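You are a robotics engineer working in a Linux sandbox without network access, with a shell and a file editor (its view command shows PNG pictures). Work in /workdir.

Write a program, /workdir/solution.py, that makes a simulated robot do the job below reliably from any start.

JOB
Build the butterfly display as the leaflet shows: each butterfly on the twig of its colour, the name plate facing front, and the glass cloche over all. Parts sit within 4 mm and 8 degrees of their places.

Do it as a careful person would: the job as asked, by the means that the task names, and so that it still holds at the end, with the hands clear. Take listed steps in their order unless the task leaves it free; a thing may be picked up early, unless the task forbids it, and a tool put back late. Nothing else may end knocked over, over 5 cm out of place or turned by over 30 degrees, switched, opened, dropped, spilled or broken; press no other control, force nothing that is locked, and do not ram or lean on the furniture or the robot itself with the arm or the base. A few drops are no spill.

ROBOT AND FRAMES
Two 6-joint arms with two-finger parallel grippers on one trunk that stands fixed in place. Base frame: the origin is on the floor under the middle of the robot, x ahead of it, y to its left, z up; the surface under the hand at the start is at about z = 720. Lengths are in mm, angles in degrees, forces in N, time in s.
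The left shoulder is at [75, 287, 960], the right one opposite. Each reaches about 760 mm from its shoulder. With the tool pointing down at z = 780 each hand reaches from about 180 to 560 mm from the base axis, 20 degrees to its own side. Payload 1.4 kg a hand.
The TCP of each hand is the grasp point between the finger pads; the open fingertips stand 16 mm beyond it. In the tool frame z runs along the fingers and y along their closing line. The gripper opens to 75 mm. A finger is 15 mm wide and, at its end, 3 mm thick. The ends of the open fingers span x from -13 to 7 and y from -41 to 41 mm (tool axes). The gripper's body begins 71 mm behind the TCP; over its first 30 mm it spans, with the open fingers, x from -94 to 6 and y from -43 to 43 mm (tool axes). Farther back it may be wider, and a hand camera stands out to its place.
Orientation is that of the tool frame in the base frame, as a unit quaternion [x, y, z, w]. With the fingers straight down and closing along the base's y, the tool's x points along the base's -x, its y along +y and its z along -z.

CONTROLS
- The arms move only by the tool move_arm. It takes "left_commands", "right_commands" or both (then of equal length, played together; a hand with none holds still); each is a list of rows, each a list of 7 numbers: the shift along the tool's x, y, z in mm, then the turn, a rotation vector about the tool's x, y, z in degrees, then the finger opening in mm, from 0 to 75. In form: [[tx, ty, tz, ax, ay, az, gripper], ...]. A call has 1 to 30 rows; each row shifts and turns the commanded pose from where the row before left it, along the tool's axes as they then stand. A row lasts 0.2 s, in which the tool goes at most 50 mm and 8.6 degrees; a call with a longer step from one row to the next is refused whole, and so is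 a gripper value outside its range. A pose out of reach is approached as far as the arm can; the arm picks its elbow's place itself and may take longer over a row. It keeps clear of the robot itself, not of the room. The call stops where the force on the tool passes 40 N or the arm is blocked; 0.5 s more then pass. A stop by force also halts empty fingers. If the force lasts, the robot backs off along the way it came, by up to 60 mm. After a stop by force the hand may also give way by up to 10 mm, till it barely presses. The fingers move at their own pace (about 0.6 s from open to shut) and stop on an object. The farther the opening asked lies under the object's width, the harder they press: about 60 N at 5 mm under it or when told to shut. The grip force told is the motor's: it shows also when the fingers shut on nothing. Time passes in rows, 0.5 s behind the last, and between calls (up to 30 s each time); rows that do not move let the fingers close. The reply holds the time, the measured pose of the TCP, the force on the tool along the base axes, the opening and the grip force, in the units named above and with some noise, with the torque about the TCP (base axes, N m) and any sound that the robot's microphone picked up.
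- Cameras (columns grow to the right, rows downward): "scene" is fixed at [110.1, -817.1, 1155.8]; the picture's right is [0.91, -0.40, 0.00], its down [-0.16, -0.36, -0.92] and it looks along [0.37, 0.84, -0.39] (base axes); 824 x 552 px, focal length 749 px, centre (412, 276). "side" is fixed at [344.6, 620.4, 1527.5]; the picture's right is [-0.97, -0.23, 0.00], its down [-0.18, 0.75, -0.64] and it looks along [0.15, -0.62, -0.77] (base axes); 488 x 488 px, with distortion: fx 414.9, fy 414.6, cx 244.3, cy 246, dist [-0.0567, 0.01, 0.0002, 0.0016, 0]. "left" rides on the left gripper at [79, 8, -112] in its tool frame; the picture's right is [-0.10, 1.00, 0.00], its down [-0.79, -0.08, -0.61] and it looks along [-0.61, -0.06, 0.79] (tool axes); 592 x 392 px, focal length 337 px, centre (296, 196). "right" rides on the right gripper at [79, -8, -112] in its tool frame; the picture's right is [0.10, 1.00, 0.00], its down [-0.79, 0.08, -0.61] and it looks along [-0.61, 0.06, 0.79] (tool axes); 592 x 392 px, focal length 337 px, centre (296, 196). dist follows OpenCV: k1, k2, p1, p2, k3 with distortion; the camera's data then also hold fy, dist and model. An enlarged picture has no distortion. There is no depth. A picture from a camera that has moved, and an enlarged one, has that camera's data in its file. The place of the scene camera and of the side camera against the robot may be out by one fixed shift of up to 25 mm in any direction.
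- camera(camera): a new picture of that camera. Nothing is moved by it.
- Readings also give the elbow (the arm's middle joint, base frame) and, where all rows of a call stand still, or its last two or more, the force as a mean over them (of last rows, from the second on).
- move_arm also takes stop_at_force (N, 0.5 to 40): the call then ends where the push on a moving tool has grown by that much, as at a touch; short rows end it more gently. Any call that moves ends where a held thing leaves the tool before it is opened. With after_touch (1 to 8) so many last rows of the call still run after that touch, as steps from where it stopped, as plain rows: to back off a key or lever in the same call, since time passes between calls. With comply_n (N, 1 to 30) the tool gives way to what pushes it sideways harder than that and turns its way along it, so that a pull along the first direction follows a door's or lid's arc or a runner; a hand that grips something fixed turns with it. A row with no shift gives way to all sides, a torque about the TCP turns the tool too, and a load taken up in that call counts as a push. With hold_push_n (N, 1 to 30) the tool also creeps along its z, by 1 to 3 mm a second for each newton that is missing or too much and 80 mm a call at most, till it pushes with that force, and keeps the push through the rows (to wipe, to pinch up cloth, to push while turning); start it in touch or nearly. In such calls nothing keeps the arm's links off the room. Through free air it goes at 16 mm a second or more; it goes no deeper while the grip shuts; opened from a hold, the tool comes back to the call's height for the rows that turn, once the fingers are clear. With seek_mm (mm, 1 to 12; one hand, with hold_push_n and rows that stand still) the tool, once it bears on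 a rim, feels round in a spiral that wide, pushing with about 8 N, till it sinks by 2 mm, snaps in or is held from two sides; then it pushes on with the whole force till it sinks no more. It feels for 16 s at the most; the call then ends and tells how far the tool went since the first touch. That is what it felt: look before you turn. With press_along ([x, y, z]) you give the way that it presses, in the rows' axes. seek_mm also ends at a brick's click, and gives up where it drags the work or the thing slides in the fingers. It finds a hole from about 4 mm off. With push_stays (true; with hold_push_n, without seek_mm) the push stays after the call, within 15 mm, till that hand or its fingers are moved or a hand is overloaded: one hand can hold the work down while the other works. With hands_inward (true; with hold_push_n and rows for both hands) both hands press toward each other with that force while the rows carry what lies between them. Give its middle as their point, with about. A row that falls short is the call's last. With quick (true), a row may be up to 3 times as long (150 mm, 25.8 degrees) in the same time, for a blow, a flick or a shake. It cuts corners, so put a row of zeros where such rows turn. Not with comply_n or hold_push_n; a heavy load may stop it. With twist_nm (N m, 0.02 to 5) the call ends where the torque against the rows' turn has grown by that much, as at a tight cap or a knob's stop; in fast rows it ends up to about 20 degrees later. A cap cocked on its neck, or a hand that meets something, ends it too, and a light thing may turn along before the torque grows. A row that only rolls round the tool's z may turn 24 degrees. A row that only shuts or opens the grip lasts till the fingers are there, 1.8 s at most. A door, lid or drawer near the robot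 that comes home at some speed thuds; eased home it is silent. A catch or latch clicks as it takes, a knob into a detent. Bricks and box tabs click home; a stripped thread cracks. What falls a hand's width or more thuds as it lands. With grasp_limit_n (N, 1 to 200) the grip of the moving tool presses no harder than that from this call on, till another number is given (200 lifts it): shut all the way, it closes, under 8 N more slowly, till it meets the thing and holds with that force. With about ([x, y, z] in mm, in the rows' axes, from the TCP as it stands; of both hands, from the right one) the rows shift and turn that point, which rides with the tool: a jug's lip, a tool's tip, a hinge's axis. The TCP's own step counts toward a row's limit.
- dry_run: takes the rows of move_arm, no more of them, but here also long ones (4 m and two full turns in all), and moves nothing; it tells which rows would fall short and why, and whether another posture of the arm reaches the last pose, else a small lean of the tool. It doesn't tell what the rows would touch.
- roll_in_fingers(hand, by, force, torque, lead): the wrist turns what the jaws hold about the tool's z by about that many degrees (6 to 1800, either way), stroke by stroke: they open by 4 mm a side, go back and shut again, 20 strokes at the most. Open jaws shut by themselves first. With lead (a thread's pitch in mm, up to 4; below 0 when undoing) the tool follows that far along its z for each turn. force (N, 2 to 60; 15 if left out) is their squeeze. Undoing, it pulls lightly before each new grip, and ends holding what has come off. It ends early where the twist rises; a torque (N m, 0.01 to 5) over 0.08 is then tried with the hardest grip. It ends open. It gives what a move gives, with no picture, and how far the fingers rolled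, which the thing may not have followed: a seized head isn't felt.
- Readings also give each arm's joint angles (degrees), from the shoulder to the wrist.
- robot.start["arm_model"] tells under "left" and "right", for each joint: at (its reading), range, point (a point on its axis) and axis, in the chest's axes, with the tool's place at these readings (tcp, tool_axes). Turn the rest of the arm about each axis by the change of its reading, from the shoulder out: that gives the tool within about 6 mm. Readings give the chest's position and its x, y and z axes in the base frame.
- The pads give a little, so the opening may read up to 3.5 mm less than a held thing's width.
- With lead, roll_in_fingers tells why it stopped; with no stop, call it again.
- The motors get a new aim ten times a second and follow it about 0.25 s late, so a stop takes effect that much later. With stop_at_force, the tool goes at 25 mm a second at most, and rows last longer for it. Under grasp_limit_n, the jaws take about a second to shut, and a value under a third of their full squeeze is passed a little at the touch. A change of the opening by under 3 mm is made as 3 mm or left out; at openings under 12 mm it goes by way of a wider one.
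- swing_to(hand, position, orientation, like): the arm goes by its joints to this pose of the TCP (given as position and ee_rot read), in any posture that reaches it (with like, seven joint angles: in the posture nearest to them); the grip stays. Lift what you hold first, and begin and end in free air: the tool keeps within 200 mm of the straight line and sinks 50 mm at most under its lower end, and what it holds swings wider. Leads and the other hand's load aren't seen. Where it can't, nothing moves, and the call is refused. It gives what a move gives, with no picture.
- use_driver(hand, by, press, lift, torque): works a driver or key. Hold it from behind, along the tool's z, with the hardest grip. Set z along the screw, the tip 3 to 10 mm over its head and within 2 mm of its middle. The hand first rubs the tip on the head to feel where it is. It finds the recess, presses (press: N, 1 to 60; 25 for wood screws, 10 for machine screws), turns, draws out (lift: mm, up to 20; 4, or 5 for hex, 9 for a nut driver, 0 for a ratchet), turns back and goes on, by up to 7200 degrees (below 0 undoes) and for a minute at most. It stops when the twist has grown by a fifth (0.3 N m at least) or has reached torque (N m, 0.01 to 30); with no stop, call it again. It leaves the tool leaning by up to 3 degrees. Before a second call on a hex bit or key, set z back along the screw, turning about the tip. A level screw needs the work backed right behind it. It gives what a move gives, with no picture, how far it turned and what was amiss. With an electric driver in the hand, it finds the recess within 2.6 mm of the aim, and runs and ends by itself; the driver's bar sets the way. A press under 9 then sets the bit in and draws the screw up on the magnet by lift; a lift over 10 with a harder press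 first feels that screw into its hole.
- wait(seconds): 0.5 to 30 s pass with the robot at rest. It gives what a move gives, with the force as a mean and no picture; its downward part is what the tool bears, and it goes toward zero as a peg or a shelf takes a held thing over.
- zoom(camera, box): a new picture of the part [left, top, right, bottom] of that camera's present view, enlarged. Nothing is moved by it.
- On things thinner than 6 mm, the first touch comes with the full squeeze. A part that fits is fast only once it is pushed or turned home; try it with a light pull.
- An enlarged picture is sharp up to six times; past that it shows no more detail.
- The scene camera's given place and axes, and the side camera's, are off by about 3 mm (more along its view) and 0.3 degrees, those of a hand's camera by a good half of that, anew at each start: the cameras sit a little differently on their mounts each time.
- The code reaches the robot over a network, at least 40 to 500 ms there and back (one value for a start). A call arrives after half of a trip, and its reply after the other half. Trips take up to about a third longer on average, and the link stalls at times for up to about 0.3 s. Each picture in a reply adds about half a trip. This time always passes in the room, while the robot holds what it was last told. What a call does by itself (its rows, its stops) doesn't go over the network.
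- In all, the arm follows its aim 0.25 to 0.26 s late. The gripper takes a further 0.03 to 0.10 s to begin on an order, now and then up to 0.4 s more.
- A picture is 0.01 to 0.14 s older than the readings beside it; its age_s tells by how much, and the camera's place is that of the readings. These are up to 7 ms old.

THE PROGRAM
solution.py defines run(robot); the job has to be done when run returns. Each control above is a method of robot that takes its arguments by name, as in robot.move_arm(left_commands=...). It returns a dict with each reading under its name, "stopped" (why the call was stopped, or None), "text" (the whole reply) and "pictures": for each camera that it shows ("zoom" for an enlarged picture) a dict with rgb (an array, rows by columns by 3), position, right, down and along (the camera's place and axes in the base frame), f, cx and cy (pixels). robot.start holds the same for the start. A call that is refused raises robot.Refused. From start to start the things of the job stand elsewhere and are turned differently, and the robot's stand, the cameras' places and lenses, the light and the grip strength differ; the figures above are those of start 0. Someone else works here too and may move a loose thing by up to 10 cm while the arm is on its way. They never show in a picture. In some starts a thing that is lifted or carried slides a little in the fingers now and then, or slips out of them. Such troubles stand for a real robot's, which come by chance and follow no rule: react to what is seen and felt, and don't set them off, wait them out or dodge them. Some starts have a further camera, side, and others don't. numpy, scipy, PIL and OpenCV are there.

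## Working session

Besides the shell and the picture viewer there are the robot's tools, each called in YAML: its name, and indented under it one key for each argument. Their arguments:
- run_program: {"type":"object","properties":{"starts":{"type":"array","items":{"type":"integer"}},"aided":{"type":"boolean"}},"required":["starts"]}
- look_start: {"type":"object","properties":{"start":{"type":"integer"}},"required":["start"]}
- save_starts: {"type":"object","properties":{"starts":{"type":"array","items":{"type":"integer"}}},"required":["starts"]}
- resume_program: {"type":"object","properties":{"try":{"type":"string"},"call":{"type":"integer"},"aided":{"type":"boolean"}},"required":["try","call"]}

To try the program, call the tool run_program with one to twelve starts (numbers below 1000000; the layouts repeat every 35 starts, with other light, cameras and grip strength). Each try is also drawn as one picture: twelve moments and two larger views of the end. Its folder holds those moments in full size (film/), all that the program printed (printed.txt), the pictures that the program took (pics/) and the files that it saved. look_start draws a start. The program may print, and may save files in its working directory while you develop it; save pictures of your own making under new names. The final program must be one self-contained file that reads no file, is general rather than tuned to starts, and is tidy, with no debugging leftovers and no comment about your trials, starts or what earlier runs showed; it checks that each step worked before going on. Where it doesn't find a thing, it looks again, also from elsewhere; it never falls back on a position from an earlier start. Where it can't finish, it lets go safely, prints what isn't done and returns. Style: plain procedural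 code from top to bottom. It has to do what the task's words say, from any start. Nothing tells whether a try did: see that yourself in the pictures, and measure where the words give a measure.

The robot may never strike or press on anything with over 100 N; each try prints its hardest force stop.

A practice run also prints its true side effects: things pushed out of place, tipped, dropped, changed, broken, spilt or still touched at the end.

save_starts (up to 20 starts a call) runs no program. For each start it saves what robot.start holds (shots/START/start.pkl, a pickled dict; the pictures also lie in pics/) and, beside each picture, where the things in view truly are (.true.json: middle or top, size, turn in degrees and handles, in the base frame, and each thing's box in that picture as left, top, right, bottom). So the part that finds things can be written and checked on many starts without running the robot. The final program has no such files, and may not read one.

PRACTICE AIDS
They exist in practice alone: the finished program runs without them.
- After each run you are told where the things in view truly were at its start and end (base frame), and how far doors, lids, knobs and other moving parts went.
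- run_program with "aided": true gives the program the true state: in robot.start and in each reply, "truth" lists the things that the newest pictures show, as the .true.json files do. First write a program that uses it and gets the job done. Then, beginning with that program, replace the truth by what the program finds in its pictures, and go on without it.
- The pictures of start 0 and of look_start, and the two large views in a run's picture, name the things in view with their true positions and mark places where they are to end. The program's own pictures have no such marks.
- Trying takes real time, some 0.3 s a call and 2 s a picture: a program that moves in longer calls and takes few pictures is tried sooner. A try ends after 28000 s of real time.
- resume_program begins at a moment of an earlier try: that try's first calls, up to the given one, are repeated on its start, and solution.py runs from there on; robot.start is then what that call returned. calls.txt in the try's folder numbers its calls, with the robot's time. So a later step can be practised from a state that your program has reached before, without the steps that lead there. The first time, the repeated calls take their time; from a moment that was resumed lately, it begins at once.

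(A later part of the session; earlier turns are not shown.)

```bash
cd /workdir && ls && wc -l src/*.py
```

```text
__pycache__
bo.py
bo2.py
br.py
build.py
cal0.pkl
cal0.py
cal0w.pkl
cfit.py
col.py
dev_extra.py
dev_tail.py
devlib.py
dry.py
e.py
e1.py
e2.py
e3.py
ed.py
ed6.pkl
ed_.py
ends.py
ev.py
exp1.py
gather.py
kin.pkl
kin.py
kin2.py
kin3.py
lag.py
lag2.py
lag3.py
lag4.py
lag5.py
lag6.py
lag7.py
layouts.py
lg.sh
lg2.sh
lib.py
meas.py
mont.py
mv.py
mvs.py
orn.py
pics
pk.py
pl.py
pl2.py
plan.py
plot.py
prof.py
reach.py
recal.py
runs
sb.py
sfm.py
sfm6.pkl
sh.py
shots
sight.py
sk.py
snail.py
solution.py
src
src_020
src_021
src_025
src_026
start0
sz.py
t.py
t2.py
t3.py
v
weak.py
yawh.py
   229 src/a_geometry.py
   232 src/b_shapes.py
   314 src/c_vision.py
   280 src/d_motion.py
   168 src/e_looking.py
   361 src/f_finding.py
   218 src/g_planning.py
   378 src/h_handling.py
    76 src/z_main.py
  2256 total
```

```bash
cd /workdir && cat src/a_geometry.py src/b_shapes.py
```

```text
"""Builds the butterfly display: ornaments and name plate, lower branch, four
butterflies, upper branch, five butterflies, glass cloche.

Lengths are in mm and angles in degrees. Poses are 4x4 matrices in the table
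frame: its origin is the middle of the moss as first seen, x points away from
the name plate's slot and z up.
"""
import itertools

import cv2
import numpy as np
from scipy.spatial import ConvexHull, cKDTree
from scipy.spatial.transform import Rotation

HANDS = ("left", "right")
OTHER = {"left": "right", "right": "left"}
UP = np.array([0.0, 0.0, 1.0])
MOSS_HEIGHT, TRAY, TABLE = 765.0, -36.0, -45.0


class Trouble(Exception):
    """A step did not work; the text says how."""


class HostMissing(Trouble):
    """What a part is to go into is not where it was."""


# ---------------------------------------------------------------- geometry

def turn(vector):
    return Rotation.from_rotvec(np.radians(vector)).as_matrix()


def turn_of(matrix):
    return np.degrees(Rotation.from_matrix(matrix[..., :3, :3]).as_rotvec())


def frame(rotation=np.eye(3), position=(0, 0, 0)):
    rotation, position = np.asarray(rotation), np.asarray(position)
    shape = np.broadcast_shapes(rotation.shape[:-2], position.shape[:-1])
    pose = np.zeros(shape + (4, 4))
    pose[..., :3, :3], pose[..., :3, 3], pose[..., 3, 3] = rotation, position, 1
    return pose


def shift(*position):
    return frame(position=position if len(position) == 3 else position[0])


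def spin(axis, angle):
    """Pose turned about coordinate axis 0, 1 or 2; angle may be an array."""
    angle = np.radians(angle)
    pose = np.tile(np.eye(4), np.shape(angle) + (1, 1))
    a, b = (axis + 1) % 3, (axis + 2) % 3
    pose[..., a, a] = pose[..., b, b] = np.cos(angle)
    pose[..., b, a] = np.sin(angle)
    pose[..., a, b] = -np.sin(angle)
    return pose


def twist(vector):
    return frame(turn(vector[3:6]), vector[:3])


def inv(pose):
    return np.linalg.inv(pose)


def apply(pose, points):
    return np.asarray(points, float) @ pose[:3, :3].T + pose[:3, 3]


def norm(vectors):
    return np.sqrt(np.einsum("...i,...i", vectors, vectors))


def unit(vectors):
    return vectors / np.maximum(norm(vectors), 1e-9)[..., None]


def tilt_of(pose):
    return np.degrees(np.arccos(np.clip(pose[..., 2, 2], -1, 1)))


def heading(vector):
    return np.degrees(np.arctan2(vector[1], vector[0]))


def wrap(angle):
    return (angle + 180) % 360 - 180


def swing(start, end):
    """The least rotation that takes one direction to another."""
    axis = np.cross(start, end) + [1e-9, 0, 0]
    angle = np.degrees(np.arctan2(norm(axis), np.sum(start * end, axis=-1)))
    return turn(unit(axis) * angle[..., None])


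def between(start, end, share):
    rotation = start[:3, :3] @ turn(turn_of(inv(start) @ end) * share)
    return frame(rotation, start[:3, 3] + share * (end[:3, 3] - start[:3, 3]))


def pointing(yaw, pitch=0.0, roll=0.0):
    """Tool axes with the fingers down, then pitched toward the heading yaw."""
    return spin(2, yaw) @ spin(1, -np.asarray(pitch)) @ spin(0, roll) @ spin(1, 180)


def least_squares(residuals, start, rounds, soft):
    """Gauss-Newton fit that discounts residuals beyond soft after two rounds."""
    values = np.array(start, float)
    for index in range(rounds):
        now = residuals(values)
        slopes = np.array([(residuals(values + step) - now) * 1e3
                           for step in np.eye(len(values)) * 1e-3])
        weights = 1 / (1 + (now / soft) ** 2 * (index > 1))
        values -= np.linalg.solve(slopes * weights @ slopes.T, slopes @ (weights * now))
    return values


# -------------------------------------------------------------- kinematics

SHOULDER = {"left": (60, 300, 960.1), "right": (60, -300, 960.1)}
WRIST_TO_TOOL = shift(166.3, 0, -44) @ spin(1, 90)
STRAIGHT_ELBOW = 13.8
JOINT_LOW = np.array([-110, -88, 17, -88, -88, -118])
JOINT_HIGH = np.array([110, 118, 175, 88, 88, 118])
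LINK_MASSES = ((1, 1.5, (0, 0, 132)), (2, 1.0, (122, 0, 30)), (3, 0.45, (74, 0, 40)),
               (4, 0.4, (35, 0, 0)), (6, 0.6, (-40, 0, -90)))
JOINT_FLEX = np.array([0, 0.04, 0.02, 0.36, 0.7, 0])
JOINT_PLAY = np.array([0, 0.1, 0, 0.08, 0.08, 0.04])
FIRST_JOINT_PLAY = 0.1
MOTOR_GIVE = np.array([0, 0.72, 0.72, 5.7, 5.7, 0])
# how far friction holds each motor back, and how fast that builds up when the joint turns round
FRICTION_LAG = np.array([0.1, 0.32, 0.14, 0.1, 0.15, 0.1])
FRICTION_RATE = np.array([0.8, 3.5, 1.2, 0.8, 1.1, 1.1])


def links(hand, joints):
    """Frames of the six links and of the tool, in the robot's frame."""
    q = np.moveaxis(np.asarray(joints, float), -1, 0)
    steps = [shift(SHOULDER[hand]) @ spin(2, q[0]), shift(20, 0, 0) @ spin(1, q[1]),
             shift(0, 0, 264) @ spin(1, q[2] - 90), shift(245, 0, 60) @ spin(1, q[3]),
             shift(74, 0, 0) @ spin(2, q[4]), spin(0, q[5]), WRIST_TO_TOOL]
    return list(itertools.accumulate(steps, np.matmul))


def joints_for(hand, poses):
    """Elbow-up joint angles for tool poses in the robot's frame; NaN beyond reach."""
    wrist = poses @ inv(WRIST_TO_TOOL)
    x, y, z = np.moveaxis(wrist[..., :3, 3] - SHOULDER[hand], -1, 0)
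    first = np.degrees(np.arctan2(y, x))
    local = spin(2, -first) @ wrist
    fifth = np.degrees(np.arcsin(np.clip(local[..., 1, 0], -1, 1)))
    sixth = np.degrees(np.arctan2(-local[..., 1, 2], local[..., 1, 1]))
    dip = np.arctan2(-local[..., 2, 0], local[..., 0, 0])
    dip = np.where(dip < -np.pi / 2, dip + 2 * np.pi, dip)
    out, up = np.hypot(x, y) - 20 - 74 * np.cos(dip), z + 74 * np.sin(dip)
    span, forearm = np.hypot(out, up), np.hypot(245, 60)
    with np.errstate(invalid="ignore"):
        at_shoulder = np.arccos((264 ** 2 + span ** 2 - forearm ** 2) / (2 * 264 * span))
        at_elbow = np.arccos((264 ** 2 + forearm ** 2 - span ** 2) / (2 * 264 * forearm))
    second = np.degrees(np.arctan2(out, up) - at_shoulder)
    third = 180 - np.degrees(at_elbow - np.arctan2(60, 245))
    fourth = np.degrees(dip) - second - third + 90
    return np.stack([first, second, third, fourth, fifth, sixth], axis=-1)


def joint_room(joints):
    """Degrees to the nearest joint limit; the elbow ends where the arm is straight."""
    room = np.minimum(joints - JOINT_LOW, JOINT_HIGH - joints).min(axis=-1)
    return np.nan_to_num(np.minimum(room, (joints[..., 2] - 24) / 3), nan=-99)


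def torques_of(hand, joints, masses):
    """The torques in N m that (link, kg, place) masses put on the joints."""
    frames = links(hand, joints)
    torques = np.zeros(np.shape(joints))
    for link, mass, middle in masses:
        place = frames[link] @ np.r_[middle, 1]
        for joint, axis in enumerate((2, 1, 1, 1, 2, 0)[:link + 1]):
            arm, way = place - frames[joint][..., 3], frames[joint][..., axis]
            lever = arm[..., 0] * way[..., 1] - arm[..., 1] * way[..., 0]
            torques[..., joint] += lever * mass * 0.00981
    return torques


def sag(hand, joints, load):
    """How far the links hang below the motors' angles under their weight and a load (kg)."""
    torques = torques_of(hand, joints, LINK_MASSES + ((6, load, (0, 0, 0)),))
    return JOINT_FLEX * torques + JOINT_PLAY * np.tanh(torques / 0.05)


def give(arm, joints):
    """How far the soft motors yield to the arm's load."""
    return MOTOR_GIVE * torques_of(arm["hand"], joints, [(6, arm["load"], (0, 0, 9))])


def shortfall(arm, joints):
    """What an almost straight arm loses of the lead that its tool has over the readings."""
    first, bend = np.radians(joints[..., 0]), np.radians(joints[..., 2] - STRAIGHT_ELBOW)
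    outward = np.abs(arm["lead"][0] * np.cos(first) + arm["lead"][1] * np.sin(first))
    kept = np.clip(22.5 * np.sin(bend) / (outward + 1e-6), 0, 1)
    return np.multiply.outer(1 - kept, np.r_[arm["lead"], 0])


def true_tool(arm, joints):
    """Where the tool truly is in the table frame at these motor angles."""
    bent = joints + arm["offsets"] + sag(arm["hand"], joints, arm["load"])
    bent[..., 0] += arm["play"]
    return arm["mount"] @ shift(-shortfall(arm, joints)) @ links(arm["hand"], bent)[-1]


def rough_joints(arm, poses, rounds=3):
    """Motor angles for tool poses of the table frame, leaving out the sag."""
    poses, short = inv(arm["mount"]) @ poses, np.zeros(3)
    for _ in range(rounds):
        joints = joints_for(arm["hand"], shift(short) @ poses) - arm["offsets"]
        short = shortfall(arm, joints)
    return joints


def motor_joints(arm, pose):
    """The motor angles that bring the tool to this pose of the table frame."""
    joints = rough_joints(arm, pose, 10)
    joints[0] -= arm["play"]
    return joints - sag(arm["hand"], joints, arm["load"])


# ------------------------------------------------------------------ shapes

def thinned(points, spacing):
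    """Indices of about one point for each cube of that size."""
    return np.unique(np.round(points[:, :3] / spacing), axis=0, return_index=True)[1]


def solid(points, colour=None, spacing=2.0, rough=0.0):
    """A convex piece with its planes and with samples of its edges and its skin.

    rough tells by how many mm the real outline may differ from the piece's.
    """
    hull = ConvexHull(points)
    edges, skin = [], []
    for face, corners in enumerate(hull.simplices):
        normal, (a, b, c) = hull.equations[face, :3], hull.points[corners]
        count = int(max(norm(b - a), norm(c - a)) / spacing * 1.5) + 2
        u, v = np.array(np.triu_indices(count + 1)) / count
        spots = a + np.outer(u, b - a) + np.outer(1 - v, c - a)
        skin.append(np.c_[spots, np.tile(normal, (len(spots), 1))])
        for corner, other in enumerate(hull.neighbors[face]):
            beside = hull.equations[other, :3]
            if other > face and normal @ beside < 0.9999:
                start, end = hull.points[np.delete(corners, corner)]
                count = int(norm(end - start) / spacing) + 1
                edges += [np.r_[start + (end - start) * share, unit(end - start), normal, beside]
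                          for share in (np.arange(count) + 0.5) / count]
    skin, corners = np.concatenate(skin), hull.points[hull.vertices]
    middle = (corners.min(axis=0) + corners.max(axis=0)) / 2
    return dict(planes=np.unique(hull.equations.round(4), axis=0), corners=corners,
                middle=np.r_[middle, 1], size=norm(corners - middle).max(), colour=colour, rough=rough,
                edges=np.array(edges), skin=skin[thinned(skin, spacing)])


def ring(radius, height, at=(0, 0), sides=24):
    angles = np.arange(sides) * 2 * np.pi / sides
    return np.c_[at[0] + radius * np.cos(angles), at[1] + radius * np.sin(angles),
                 np.full(sides, height)]


def lathe(profile, colour=None, at=(0, 0), sides=24, spacing=2.0, rough=0.0):
    """A round piece from (radius, height) pairs."""
    return solid(np.concatenate([ring(*step, at, sides) for step in profile]), colour, spacing, rough)


def disc(radius, height, colour, at=(0, 0)):
    return lathe([(radius, height - 0.03), (radius, height + 0.03)], colour, at)


def box(xs, ys, zs, colour=None, spacing=2.0):
    return solid(list(itertools.product(xs, ys, zs)), colour, spacing)


def slot(x, y, z, half_x, half_y):
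    return box((x - half_x, x + half_x), (y - half_y, y + half_y), (z - 0.03, z + 0.03), "hole")


def prism(outline, heights, colour):
    return solid([(*corner, height) for corner in outline for height in heights], colour)


def depth_in(piece, points):
    """How far points lie inside a piece; below zero they lie outside."""
    return -(points @ piece["planes"][:, :3].T + piece["planes"][:, 3]).max(axis=1)


def shape(pieces, *bounds):
    """Joins pieces and keeps the samples that no other piece covers; bounds widen what it rests on."""
    joined = dict(pieces=pieces)
    for kind, cover in (("edges", 0.1), ("skin", 0.01)):
        samples = np.concatenate([piece[kind] for piece in pieces])
        owner = np.repeat(np.arange(len(pieces)), [len(piece[kind]) for piece in pieces])
        bare = np.max([depth_in(piece, samples[:, :3]) for piece in pieces], axis=0) < cover
        joined[kind], joined[kind + "_owner"] = samples[bare], owner[bare]
    joined["colours"] = np.array([piece["colour"] or "" for piece in pieces])
    joined["rough"] = np.array([piece["rough"] if piece["colour"] else np.inf for piece in pieces])
    corners = np.concatenate([piece["corners"] for piece in pieces] + list(bounds))
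    joined["middle"] = (corners.min(axis=0) + corners.max(axis=0)) / 2
    joined["radius"] = norm(corners - joined["middle"]).max()
    joined["hull"] = solid(corners[thinned(corners, 3)], spacing=50)
    joined["cloud"] = joined["skin"][thinned(joined["skin"], 2.5 + joined["radius"] / 150), :3]
    return joined


def key_outline(half):
    """The branches' pegs and sockets: a square with two corners cut off."""
    return np.array([(1, 1), (1, -1), (-0.29, -1), (-1, -0.29), (-1, 0.29), (-0.29, 1)]) * half


def polar(radius, angle):
    return radius * np.array([np.cos(np.radians(angle)), np.sin(np.radians(angle))])


LOWER_SLEEVES = {"green": (48, -32, 46.8), "white": (48, 32, 46.8),
                 "orange": (52, -90, 46.8), "blue": (52, 90, 46.8)}
UPPER_SLEEVES = {"purple": (0, 0, 70), "teal": (40, -58, 50.4), "pink": (40, 58, 50.4),
                 "red": (40, -132, 50.4), "yellow": (40, 132, 50.4)}
RINGS = {"fir cone": (-34, -43), "toadstool": (-34, 43), "snail": (-34, 0)}
SLOT_X, TRUNK_X = -59.55, 4.0


def branch_shape(trunk, sleeves):
    pieces = trunk + [prism(key_outline(6.5), (0, 12.5), "wood")]
    for colour, (radius, angle, top) in sleeves.items():
        at = polar(radius, angle)
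        pieces += [lathe([(6.1, top - 12), (6.1, top)], colour, at),
                   disc(2.4, top, "hole", at),
                   lathe([(5.9, top - 15.5), (5.9, top - 12)], None, at, 12)]
        if radius:
            joints = [apply(spin(2, angle) @ shift(out, 0, height) @ spin(1, 70), ring(size, 0, sides=10))
                      for out, height, size in ((8, top - 26, 5.3), (radius / 2 + 3, top - 21.5, 4.5),
                                                (radius, top - 13, 3.4))]
            pieces += [solid(np.r_[joints[0], joints[1]], "twig", 3, 0.8),
                       solid(np.r_[joints[1], joints[2]], "twig", 3, 0.8)]
    return shape(pieces)


def butterfly_shape(colour):
    fore = [(1, 39.4), (1, 41.5), (12.1, 57.2), (15.5, 56.7), (18.7, 55), (21, 52.2), (22.2, 48.5),
            (21.8, 45), (20.3, 41.8), (17.8, 39.3)]
    hind = [(1, 41), (2.6, 28.5), (6.5, 27.4), (10.3, 28.3), (13.3, 30.5), (15.2, 33.7), (15.4, 37),
            (14.3, 41)]
    patch = [(2, 36), (4, 30.5), (9, 31), (16.5, 43), (17, 49), (11, 52.5), (2, 41.5)]
    pieces = [lathe([(6, 12), (6, 21.5), (2.7, 25.5)], "brown"),
              lathe([(1.3, 0), (2, 3), (2, 12.5)], "pin", sides=12, spacing=1),
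              lathe([(0.9, 25), (1.7, 43), (1.1, 48.3)], "black", sides=8, rough=0.2)]
    for side in (-1, 1):
        for corners, half, shade, rough in ((fore, 0.35, "wing", 0.4), (hind, 0.2, "wing", 0.4),
                                            (patch, 0.4, colour, np.inf)):
            corners = [(x, side * y, z) for y, z in corners for x in (-half, half)]
            pieces.append(solid(corners, shade, rough=rough))
    return shape(pieces)


def ornament_shape(pieces, *bounds):
    return shape([*pieces, lathe([(1.6, 0), (3, 3.5), (3, 9.5)], "wood", sides=16, spacing=1)], *bounds)


def whorl(first, last):
    """The snail's spiral tube between two angles from its mouth."""
    mouth = apply(shift(3.36, 0, -15.6) @ spin(0, 90), ring(1, 0, sides=16) * (9.25, 7.1, 1))
    return solid(np.concatenate([apply(shift(0, 0, 31.6) @ spin(2, angle), mouth * np.exp(-angle / 706))
                                 for angle in range(first, last + 1, 20 + first // 40)]), "shell", rough=0.3)


def base_shape():
    pieces = [lathe([(73.1, 0), (76, -12)], "moss", sides=90, spacing=6),
              lathe([(100, TRAY), (100, -20), (93, -4)], "mahogany", sides=36, spacing=4, rough=np.inf),
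              slot(SLOT_X, 0, 0, 3, 28.5), slot(TRUNK_X, 0, 0, 6.9, 6.9)]
    for at, colour in zip(RINGS.values(), ("brown", "red", "yellow")):
        pieces += [disc(6.16, 0.15, colour, at), disc(3.27, 0.18, "hole", at)]
    return shape(pieces)


def tray_shape():
    """The racks and stands that are fixed on the tray."""
    blocks = [((x - 11, x + 11), (y - 95, y + 95), -20) for x, y in RACKS]
    blocks += [((x - 20, x + 20), (y - 20, y + 20), -20) for x, y in STANDS.values()]
    blocks += [((-151, -129), (-36, 36), -24), ((-111, -89), (265, 415), -22)]
    holes = [disc(2.4, -20, "hole", at) for at in RACK_HOLES] + [slot(-140, 0, -24, 3, 28.5)]
    holes += [slot(x, y, -20, 6.9, 6.9) for x, y in STANDS.values()]
    return shape([box(xs, ys, (TRAY, top), "wood", 3) for xs, ys, top in blocks] + holes)


RACKS = ((55, -215), (-20, -260), (-95, -305))
RACK_HOLES = [(x, y + step) for x, y in RACKS for step in (-75, 0, 75)]
STANDS = {"lower branch": (-85, 190), "upper branch": (75, 180)}
FINGERTIP = [(5.5, 37.5, 15.7), (5.5, 39.9, 15.7), (-6.5, 37.5, 15.5), (6.5, 43.3, -3.9), (6.5, 37.5, -3.9)]
SHAPES = {
    "base": base_shape(),
    "tray": tray_shape(),
    "fingertips": shape([solid([(x, side * y, z) for x, y, z in FINGERTIP], "finger", 1) for side in (-1, 1)]),
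    "fir cone": ornament_shape([lathe([(4, 9.3), (8.2, 12.3), (10.3, 17), (10.7, 22), (9.9, 28), (6.9, 36.5),
                                       (2.6, 43)], "scales", rough=1.0)]),
    "toadstool": ornament_shape([lathe([(12.5, 30), (12.3, 33), (9.8, 37), (5, 40), (1, 41)], "red"),
                                 lathe([(6.8, 8), (5.4, 30.5)], "stem")]),
    "snail": ornament_shape([whorl(120, 400), whorl(0, 160), whorl(360, 770), whorl(720, 1500),
                             lathe([(6, 8), (6, 12)], "olive")], ring(11, 12), ring(11, 31)),
    "name plate": shape([box((-2.5, 2.5), (-28, 28), (0, 29), "black"),
                         box((-2.53, -2.47), (-25, 25), (10, 27), "gold")]),
    "lower branch": branch_shape([lathe([(14.3, 12), (13.8, 38), (12.8, 64)], "bark", spacing=3, rough=0.3),
                                  disc(12.7, 64, "wood"),
                                  prism(key_outline(6.9), (64, 64.06), "hole")], LOWER_SLEEVES),
    "upper branch": branch_shape([lathe([(12.8, 12), (10.8, 33), (8.3, 54.5)], "bark", spacing=3, rough=0.4)],
                                 UPPER_SLEEVES),
    "cloche": shape([lathe([(7, 190), (13, 195), (13, 207), (6, 212.5)], "knob", rough=0.4),
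                     lathe([(81.75, 0.47), (81.75, 0.53)], "rim", sides=90, spacing=4),
                     lathe([(83, 1), (83, 128), (77, 149), (59, 167), (32, 179), (5, 183)], None,
                           sides=36, spacing=5)]),
    **{colour + " butterfly": butterfly_shape(colour) for colour in (*LOWER_SLEEVES, *UPPER_SLEEVES)},
}


def finger_pieces(side):
    """One finger with its slide, shut, in the tool's frame."""
    cuts = [(16, -6, 3), (0, -22, 8), (-30, -50, 21), (-57, -96, 28), (-85, -96, 28)]
    return [solid([(x, side * y, z) for z, back, thick in cuts[first:last]
                   for x in (back, 6.5) for y in (0, thick)], spacing=8)
            for first, last in ((0, 2), (1, 3), (2, 4), (3, 5))]


FINGERS = {side: finger_pieces(side) for side in (-1, 1)}
PALM = [box((-96, 7), (-45, 45), (-100, -68), spacing=12),
        lathe([(30, -85), (30, -195)], at=(-43, 0), sides=10, spacing=12),
        box((62, 104), (-28, 28), (-143, -96), spacing=12),
        box((-20, 70), (-14, 14), (-133, -107), spacing=12)]
ARM_PIECES = {2: box((-35, 280), (-38, 38), (-20, 95), spacing=16),
              3: box((-35, 110), (-38, 38), (-35, 75), spacing=16)}


def hand_pieces(opening):
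    """The gripper's pieces, each with its place in the tool's frame."""
    fingers = [(piece, shift(0, side * opening / 2, 0)) for side in FINGERS for piece in FINGERS[side]]
    return fingers + [(piece, np.eye(4)) for piece in PALM]


HAND_CORNERS = np.concatenate([apply(place, piece["corners"]) for piece, place in hand_pieces(30)])


def arm_pieces(arm, joints, opening):
    """The pieces of a whole arm, each with its place in the table frame."""
    frames = links(arm["hand"], joints + arm["offsets"])
    tool = true_tool(arm, joints)
    return ([(piece, tool @ place) for piece, place in hand_pieces(opening)]
            + [(piece, arm["mount"] @ frames[link]) for link, piece in ARM_PIECES.items()])


def placed_pieces(name, pose):
    """The pieces of a thing that hide what is behind them."""
    return [(piece, pose) for piece in SHAPES[name]["pieces"] if name != "cloche"]
```

```bash
cd /workdir && cat src/c_vision.py
```

```text
# ------------------------------------------------------------------ vision

# hue, half width of hue, least and most saturation, least and most brightness
COLOURS = {
    "moss": (76, 18, 0.40, 0.85, 0.15, 0.9), "green": (115, 22, 0.45, 1, 0.15, 1),
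    "teal": (175, 20, 0.40, 1, 0.12, 1), "blue": (227, 16, 0.50, 1, 0.15, 1),
    "purple": (273, 18, 0.38, 1, 0.12, 1), "pink": (340, 14, 0.25, 0.62, 0.3, 1),
    "red": (4, 10, 0.64, 1, 0.15, 1), "orange": (25, 7, 0.74, 1, 0.33, 1),
    "yellow": (47, 8, 0.62, 1, 0.25, 1), "gold": (40, 6, 0.6, 0.9, 0.2, 0.85),
    "olive": (42, 10, 0.45, 0.8, 0.12, 0.6), "brown": (24, 5, 0.53, 0.88, 0.08, 0.48),
    "bark": (27, 7, 0.33, 0.62, 0.1, 0.55), "twig": (27, 7, 0.33, 0.62, 0.1, 0.55),
    "wood": (31, 6, 0.38, 0.7, 0.25, 1), "white": (30, 180, 0, 0.17, 0.35, 1),
    "stem": (35, 25, 0.08, 0.42, 0.2, 1), "pin": (30, 180, 0, 0.4, 0.1, 1),
    "shell": (43, 6, 0.62, 0.9, 0.25, 1), "mahogany": (16, 8, 0.4, 0.85, 0.08, 0.6),
    "wing": (30, 180, 0, 0.45, 0, 0.5), "scales": (23, 6, 0.4, 0.9, 0.03, 0.72),
    "black": (30, 180, 0, 1, 0, 0.2), "finger": (30, 180, 0, 0.35, 0, 0.35),
}
MOSS_RGB, DIMMEST = np.array([0.37, 0.42, 0.215]), 0.04
# how far from the expected outline edges are sought, round by round
NEAR, FAR = (2.5, 1.5, 0.8, 0.6), (8, 6, 4, 2.5, 1.5, 0.8)


def picture_from(shot, pose, point, balance, fingers, other_arm):
    """A picture with its camera's pose, its pixels per mm at a point and what blocks its view.

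    The fingers' pieces are placed in the camera's frame, the other arm's in the table frame.
    """
    rgb = cv2.GaussianBlur(shot["rgb"].astype(np.float32), (0, 0), 0.8) * np.float32(balance / 255)
    return dict(log=np.log(rgb + DIMMEST), pose=pose, f=shot["f"], centre=np.array([shot["cx"], shot["cy"]]) - 0.5,
                scale=shot["f"] / norm(point - pose[:3, 3]), fingers=fingers, other_arm=other_arm, maps={})


def project(picture, points):
    local = (points - picture["pose"][:3, 3]) @ picture["pose"][:3, :3]
    return local[..., :2] / np.maximum(local[..., 2:], 1) * picture["f"] + picture["centre"]


def rays(picture, pixels):
    flat = (np.asarray(pixels) - picture["centre"]) / picture["f"]
    return unit(np.c_[flat, np.ones(len(flat))] @ picture["pose"][:3, :3].T)


def inside(picture, pixels, border=2):
    size = np.array(picture["log"].shape[1::-1])
    return ((pixels > border) & (pixels < size - 1 - border)).all(axis=-1)


def sample(image, pixels):
    """The image's values at an array of rows by columns of pixel positions."""
    return cv2.remap(image, pixels.astype(np.float32), None, cv2.INTER_LINEAR,
                     borderMode=cv2.BORDER_REPLICATE)


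def brush(picture, size):
    """A round kernel about size mm across."""
    return cv2.getStructuringElement(cv2.MORPH_ELLIPSE, (int(size * picture["scale"] / 2) * 2 + 3,) * 2)


def rim_lines(picture):
    """Thin lines that are greener than what lies beside them, as the edge of the glass is."""
    green = cv2.GaussianBlur(picture["log"][..., 1] - picture["log"][..., 0], (0, 0), 0.8)
    return np.tanh(np.maximum(cv2.morphologyEx(green, cv2.MORPH_TOPHAT, brush(picture, 7)) - 0.025, 0) / 0.08)


def mottled(picture, image):
    """The broad and mottled patches of an image, with their gaps filled."""
    shade, size = np.uint8(np.clip(picture["log"][..., 0] * 70 + 230, 0, 255)), len(brush(picture, 4))
    mottle = cv2.blur(np.float32(cv2.absdiff(shade, cv2.medianBlur(shade, size)).clip(0, 6)), (size, size))
    image = cv2.morphologyEx(image, cv2.MORPH_CLOSE, brush(picture, 0.6)) * np.clip(mottle - 1.3, 0, 1)
    return cv2.morphologyEx(image, cv2.MORPH_OPEN, brush(picture, 3))


def colour_map(picture, colour, blur=0):
    """For each pixel, from 0 to 255, how well it matches a colour; the latest maps are kept."""
    maps = picture["maps"]
    if (colour, blur) in maps:
        image = maps.pop((colour, blur))
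    elif blur:
        image = cv2.blur(colour_map(picture, colour), (2 * blur + 1, 2 * blur + 1))
    elif colour == "rim":
        image = np.uint8(255 * rim_lines(picture))
    else:
        hue, saturation, value = cv2.split(cv2.cvtColor(np.exp(picture["log"]) - DIMMEST, cv2.COLOR_RGB2HSV))
        middle, width, pale, deep, dark, bright = COLOURS[colour]
        misses = [(np.abs(wrap(hue - middle)) - width) / (0.5 * width), (pale - saturation) / 0.08,
                  (saturation - deep) / 0.08, (dark - value) / 0.07, (np.minimum(value, 1) - bright) / 0.12]
        image = np.clip(1 - np.max(misses, axis=0), 0, 1)
        image = np.uint8(255 * (mottled(picture, image) if colour == "scales" else image))
    if len(maps) > 18:
        del maps[next(iter(maps))]
    maps[colour, blur] = image
    return image


def likeness(picture, colour, pixels, blur=0):
    """From 0 to 1, how well the picture matches a colour at these pixels."""
    return sample(colour_map(picture, colour, blur), pixels) / 255


def hidden(eye, points, blockers):
    """Which points cannot be seen from the eye because of (piece, pose) blockers."""
    blocked = np.zeros(len(points), bool)
    balls = np.array([pose @ piece["middle"] for piece, pose in blockers]).reshape(-1, 4)[:, :3] - eye
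    sizes = np.array([piece["size"] for piece, _ in blockers])
    along = unit(points - eye) @ balls.T
    crossed = (norm(balls) ** 2 - along ** 2 < sizes ** 2) & (along - sizes < norm(points - eye)[:, None])
    for index in np.flatnonzero(crossed.any(axis=0)):
        (piece, pose), near = blockers[index], np.flatnonzero(crossed[:, index] & ~blocked)
        normals = piece["planes"][:, :3] @ pose[:3, :3].T
        offsets = piece["planes"][:, 3] + 0.25 - normals @ pose[:3, 3]
        start, end = points[near] @ normals.T + offsets, normals @ eye + offsets
        share = start / (start - end + 1e-9)
        enters = np.where(start > 0, np.where(end > 0, 2, share), 0).max(axis=1)
        leaves = np.where((start <= 0) & (end > 0), share, 1).min(axis=1)
        blocked[near] = enters < leaves
    return blocked


def unseen(picture, points, blockers):
    """Which points lie behind the blockers or the robot's hands in a picture."""
    fingers = [(piece, picture["pose"] @ place) for piece, place in picture["fingers"]]
    return hidden(picture["pose"][:3, 3], points, [*blockers, *fingers, *picture["other_arm"]])


def outline(picture, name, pose, blockers):
    """The visible silhouette samples of a shape's pieces: place, tangent, outward, piece."""
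    model, eye = SHAPES[name], picture["pose"][:3, 3]
    edges, owners = model["edges"], model["edges_owner"]
    view = apply(inv(pose), eye) - edges[:, :3]
    first, second = np.sum(edges[:, 6:9] * view, axis=1), np.sum(edges[:, 9:] * view, axis=1)
    keep = np.flatnonzero((first * second < 0) & np.isfinite(model["rough"][owners]))
    keep = keep[inside(picture, project(picture, apply(pose, edges[keep, :3])))]
    keep = keep[~unseen(picture, apply(pose, edges[keep, :3]), placed_pieces(name, pose) + blockers)]
    outward = edges[keep, 6:9] * np.abs(second[keep, None]) + edges[keep, 9:] * np.abs(first[keep, None])
    return edges[keep, :3], edges[keep, 3:6], unit(outward), owners[keep]


def find_edges(picture, points, tangents, outward, colours, reach):
    """Searches across each silhouette sample, reach mm each way, for the edge in the picture.

    Gives the normals of the planes through the eye and those edges, and their strengths.
    """
    eye, pixels = picture["pose"][:3, 3], project(picture, points)
    across = np.cross(tangents, points - eye)
    across = unit(across * np.sign(np.sum(across * outward, axis=1))[:, None])
    normals = unit(project(picture, points + 0.05 * across) - pixels)
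    spans = np.clip(reach * picture["f"] / norm(points - eye), 2, 40)[:, None]
    steps = np.arange(-int(spans.max()) - 4, int(spans.max()) + 5)
    line = pixels[:, None] + steps[:, None] * normals[:, None]
    profile = sample(picture["log"], line)
    change = profile[:, 4:-2] - profile[:, 2:-4]
    grey = change.mean(axis=2)
    contrast = np.hypot(grey, 1.5 * norm(change - grey[..., None]))
    strength = np.zeros_like(contrast)
    for colour in set(colours):
        rows = colours == colour
        if colour == "hole":
            contrast[rows] = np.maximum(grey[rows], 0)
            match = 1.0
        elif colour == "rim":
            contrast[rows] = likeness(picture, colour, line[rows], 1)[:, 3:-3] / 3
            match = 1.0
        elif colour == "knob":
            contrast[rows] = 2 * np.maximum(change[rows, :, 0] - change[rows, :, 1], 0)
            match = 1.0
        elif colour == "scales":
            like = likeness(picture, colour, line[rows], int(picture["scale"] / 2) + 1)
            contrast[rows] = np.maximum(like[:, :-6] - like[:, 6:], 0) ** 2
            match = 1.0
        else:
            like = likeness(picture, colour, line[rows])
            match = (0.2 + 0.8 * np.maximum(like[:, :-6], like[:, 1:-5])) * (1 - 0.6 * like[:, 6:])
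        strength[rows] = match * contrast[rows] / (contrast[rows] + 0.15)
    before, at, after = contrast[:, :-2], contrast[:, 1:-1], contrast[:, 2:]
    strength = strength[:, 1:-1] * ((at >= before) & (at > after))
    strength *= np.abs(steps[4:-4]) <= spans
    best = np.arange(len(points)), (strength * (1 - 0.4 * (steps[4:-4] / spans) ** 2)).argmax(axis=1)
    fine = (before - after)[best] / np.minimum(2 * (before - 2 * at + after)[best], -1e-6)
    found = pixels + (steps[4:-4][best[1]] + np.clip(fine, -0.5, 0.5))[:, None] * normals
    planes = unit(np.cross(rays(picture, found), tangents))
    return planes, strength[best] * inside(picture, found)


def moved(pose, step, centre):
    """The pose shifted and turned about a centre; step holds mm and degrees, table axes."""
    rotation = turn(step[..., 3:])
    return frame(rotation, centre - (rotation @ centre[..., None])[..., 0] + step[..., :3]) @ pose


def fit_edges(pictures, name, pose, doubt, blockers=(), reaches=NEAR, slack=(0.7, 0.12)):
    """Fits a thing's pose within its doubt, and the cameras' within their slack, to the edges seen.

    Doubt and slack are in mm and degrees. Gives the pose, the share of its outline
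    that was found, the pictures with their new camera poses and the information matrix.
    """
    model, views = SHAPES[name], [dict(picture) for picture in pictures]
    prior = np.concatenate([np.repeat(each, 6 // len(each)) for each in [doubt] + [slack] * len(views)]) ** -2.0
    total = np.zeros(len(prior))
    for index, reach in enumerate(reaches):
        if index % 2 == 0:
            outlines = [outline(view, name, pose, list(blockers)) for view in views]
        found = {}
        for k, (view, (points, tangents, outward, owners)) in enumerate(zip(views, outlines), 1):
            if len(points) > 3:
                planes, strength = find_edges(view, apply(pose, points), tangents @ pose[:3, :3].T,
                                              outward @ pose[:3, :3].T, model["colours"][owners],
                                              reach + model["rough"][owners])
                found[k] = points, planes @ view["pose"][:3, :3], strength, owners
        for _ in range(3):
            centres = [apply(pose, model["middle"])] + [view["pose"][:3, 3] for view in views]
            matrix, vector, (good, count) = np.diag(prior), prior * total, np.zeros((2, len(views)))
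            for k, (points, planes, strength, owners) in found.items():
                points, planes = apply(pose, points), planes @ views[k - 1]["pose"][:3, :3].T
                misses = np.sum(planes * (points - centres[k]), axis=1)
                grain = 0.2 + model["rough"][owners] + 0.5 * norm(centres[0] - centres[k]) / views[k - 1]["f"]
                weights = strength / (1 + (misses / np.maximum(0.3 * reach, 0.6 * grain)) ** 2) / grain ** 2
                slopes = np.zeros((len(points), len(prior)))
                for mover, sign in ((0, 1), (k, -1)):
                    slopes[:, 6 * mover:6 * mover + 6] = sign * np.c_[
                        planes, np.radians(np.cross(points - centres[mover], planes))]
                matrix, vector = matrix + slopes.T * weights @ slopes, vector + slopes.T @ (weights * misses)
                good[k - 1], count[k - 1] = np.sum((strength > 0.15) & (np.abs(misses) < 1.5 * grain)), len(points)
            steps = -np.linalg.solve(matrix, vector).reshape(-1, 6)
            total += steps.ravel()
            pose = moved(pose, steps[0], centres[0])
            for view, step, centre in zip(views, steps[1:], centres[1:]):
                view["pose"] = moved(view["pose"], step, centre)
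    return dict(pose=pose, pictures=views, information=matrix, support=good.sum() / (count.sum() + 10),
                found=good, sought=count)


RANDOM = np.random.default_rng(0)
UNTELLING = (None, "hole", "pin", "twig", "wing", "knob")
FAINT = ("stem", "wood", "olive", "black")


def telling_spots(name):
    """Skin samples, about as many of each piece with a telling colour: place, normal, weight.

    An ornament also has spots round its body, which count against that colour.
    """
    model, chosen = SHAPES[name], []
    for index, piece in enumerate(model["pieces"]):
        if piece["colour"] not in UNTELLING:
            own = RANDOM.permutation(np.flatnonzero(model["skin_owner"] == index))
            chosen += list(own[:100 if index == 0 else 25 if piece["colour"] in FAINT else 50])
    spots, colours = np.c_[model["skin"][chosen], np.ones(len(chosen))], model["colours"][model["skin_owner"][chosen]]
    halo = spots[:100 * (name in RINGS)] * (1, 1, 1, 1, 1, 1, -1)
    halo[:, :3] += 2.5 * halo[:, 3:6]
    return np.r_[spots, halo], np.r_[colours, colours[:len(halo)]]


SPOTS = {name: telling_spots(name) for name in SHAPES}
SPOTS["cloche"] = np.c_[ring(81.75, 0.5, sides=150), np.tile((0, 0, 1, 1), (150, 1))], np.full(150, "rim")


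def spots_in_sight(picture, name, pose, blockers):
    """The spots that are in sight, and some beside the outline that count against a colour."""
    (spots, colours), eye = SPOTS[name], picture["pose"][:3, 3]
    seen = ~unseen(picture, apply(pose, spots[:, :3]), placed_pieces(name, pose) + blockers) & (spots[:, 6] > 0)
    points, _, outward, owners = outline(picture, name, pose, blockers)
    shades, view = SHAPES[name]["colours"][owners], unit(apply(inv(pose), eye) - points)
    outward = unit(outward - view * np.sum(outward * view, axis=1)[:, None])
    halo = RANDOM.permutation(np.flatnonzero(~np.isin(shades, [*UNTELLING[1:], "rim"])))[:seen.sum() // 3]
    return (np.r_[spots[seen], np.c_[points + 2 * outward, outward, -np.ones(len(view))][halo]],
            np.r_[colours[seen], shades[halo]])


def colour_tallies(pictures, spot_sets, poses, blur):
    """For each colour and pose, how many spots agree with the pictures and how many are seen."""
    tallies, axes = {}, np.swapaxes(poses[:, :3, :3], 1, 2)
    for picture, (spots, colours) in zip(pictures, spot_sets):
        points = spots[:, :3] @ axes + poses[:, None, :3, 3]
        view, pixels = picture["pose"][:3, 3] - points, project(picture, points)
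        facing = np.einsum("...i,...i", unit(view), spots[:, 3:6] @ axes)
        facing = np.where(spots[:, 6] > 0, 3 * facing, 2 - 5 * np.abs(facing))
        weights = spots[:, 6] * np.clip(facing, 0, 1) * inside(picture, pixels)
        size = int(blur * picture["f"] / norm(picture["pose"][:3, 3] - poses[0, :3, 3]))
        for colour in set(colours):
            rows = colours == colour
            agreed = likeness(picture, colour, pixels[:, rows], size) * weights[:, rows]
            counts = np.array([agreed, np.maximum(weights[:, rows], 0)]).sum(axis=2)
            tallies[colour] = tallies.get(colour, 0) + counts
    return tallies


def colour_scores(pictures, spot_sets, poses, blur):
    """For each pose, up to 1, how well the colours in the pictures agree with the spots."""
    agreed, seen = sum(colour_tallies(pictures, spot_sets, poses, blur).values(), np.zeros((2, len(poses))))
    return agreed / (seen + 8)


def search(pictures, name, seeds, doubt, blockers=None, rounds=7, count=400):
    """Improves poses by trial: copies the best ones with ever smaller random changes.

    doubt gives the first changes in mm and degrees. With blockers the seeds lie
    close together, and only what is in sight at the first counts. Gives pose and score.
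    """
    spot_sets = [SPOTS[name] if blockers is None else spots_in_sight(picture, name, seeds[0], blockers)
                 for picture in pictures]
    poses, spread = np.asarray(seeds), np.repeat(doubt, 6 // len(doubt))
    middle = np.r_[SHAPES[name]["middle"], 1]
    for index in range(rounds + 1):
        scores = colour_scores(pictures, spot_sets, poses, 2.0 if index < 4 else 0.7)
        if blockers is not None:
            strays = np.c_[((poses - seeds[0]) @ middle)[:, :3], turn_of(poses @ inv(seeds[0]))]
            scores -= 0.006 * norm(strays / spread) ** 2
        best = poses[np.argsort(-scores)[:count // 16]]
        parents = best[RANDOM.integers(len(best), size=count)]
        steps = RANDOM.normal(size=(count, 6)) * spread * 0.7 ** index
        poses = np.concatenate([best, moved(parents, steps, (parents @ middle)[:, :3])])
    return best[0], scores.max()
```

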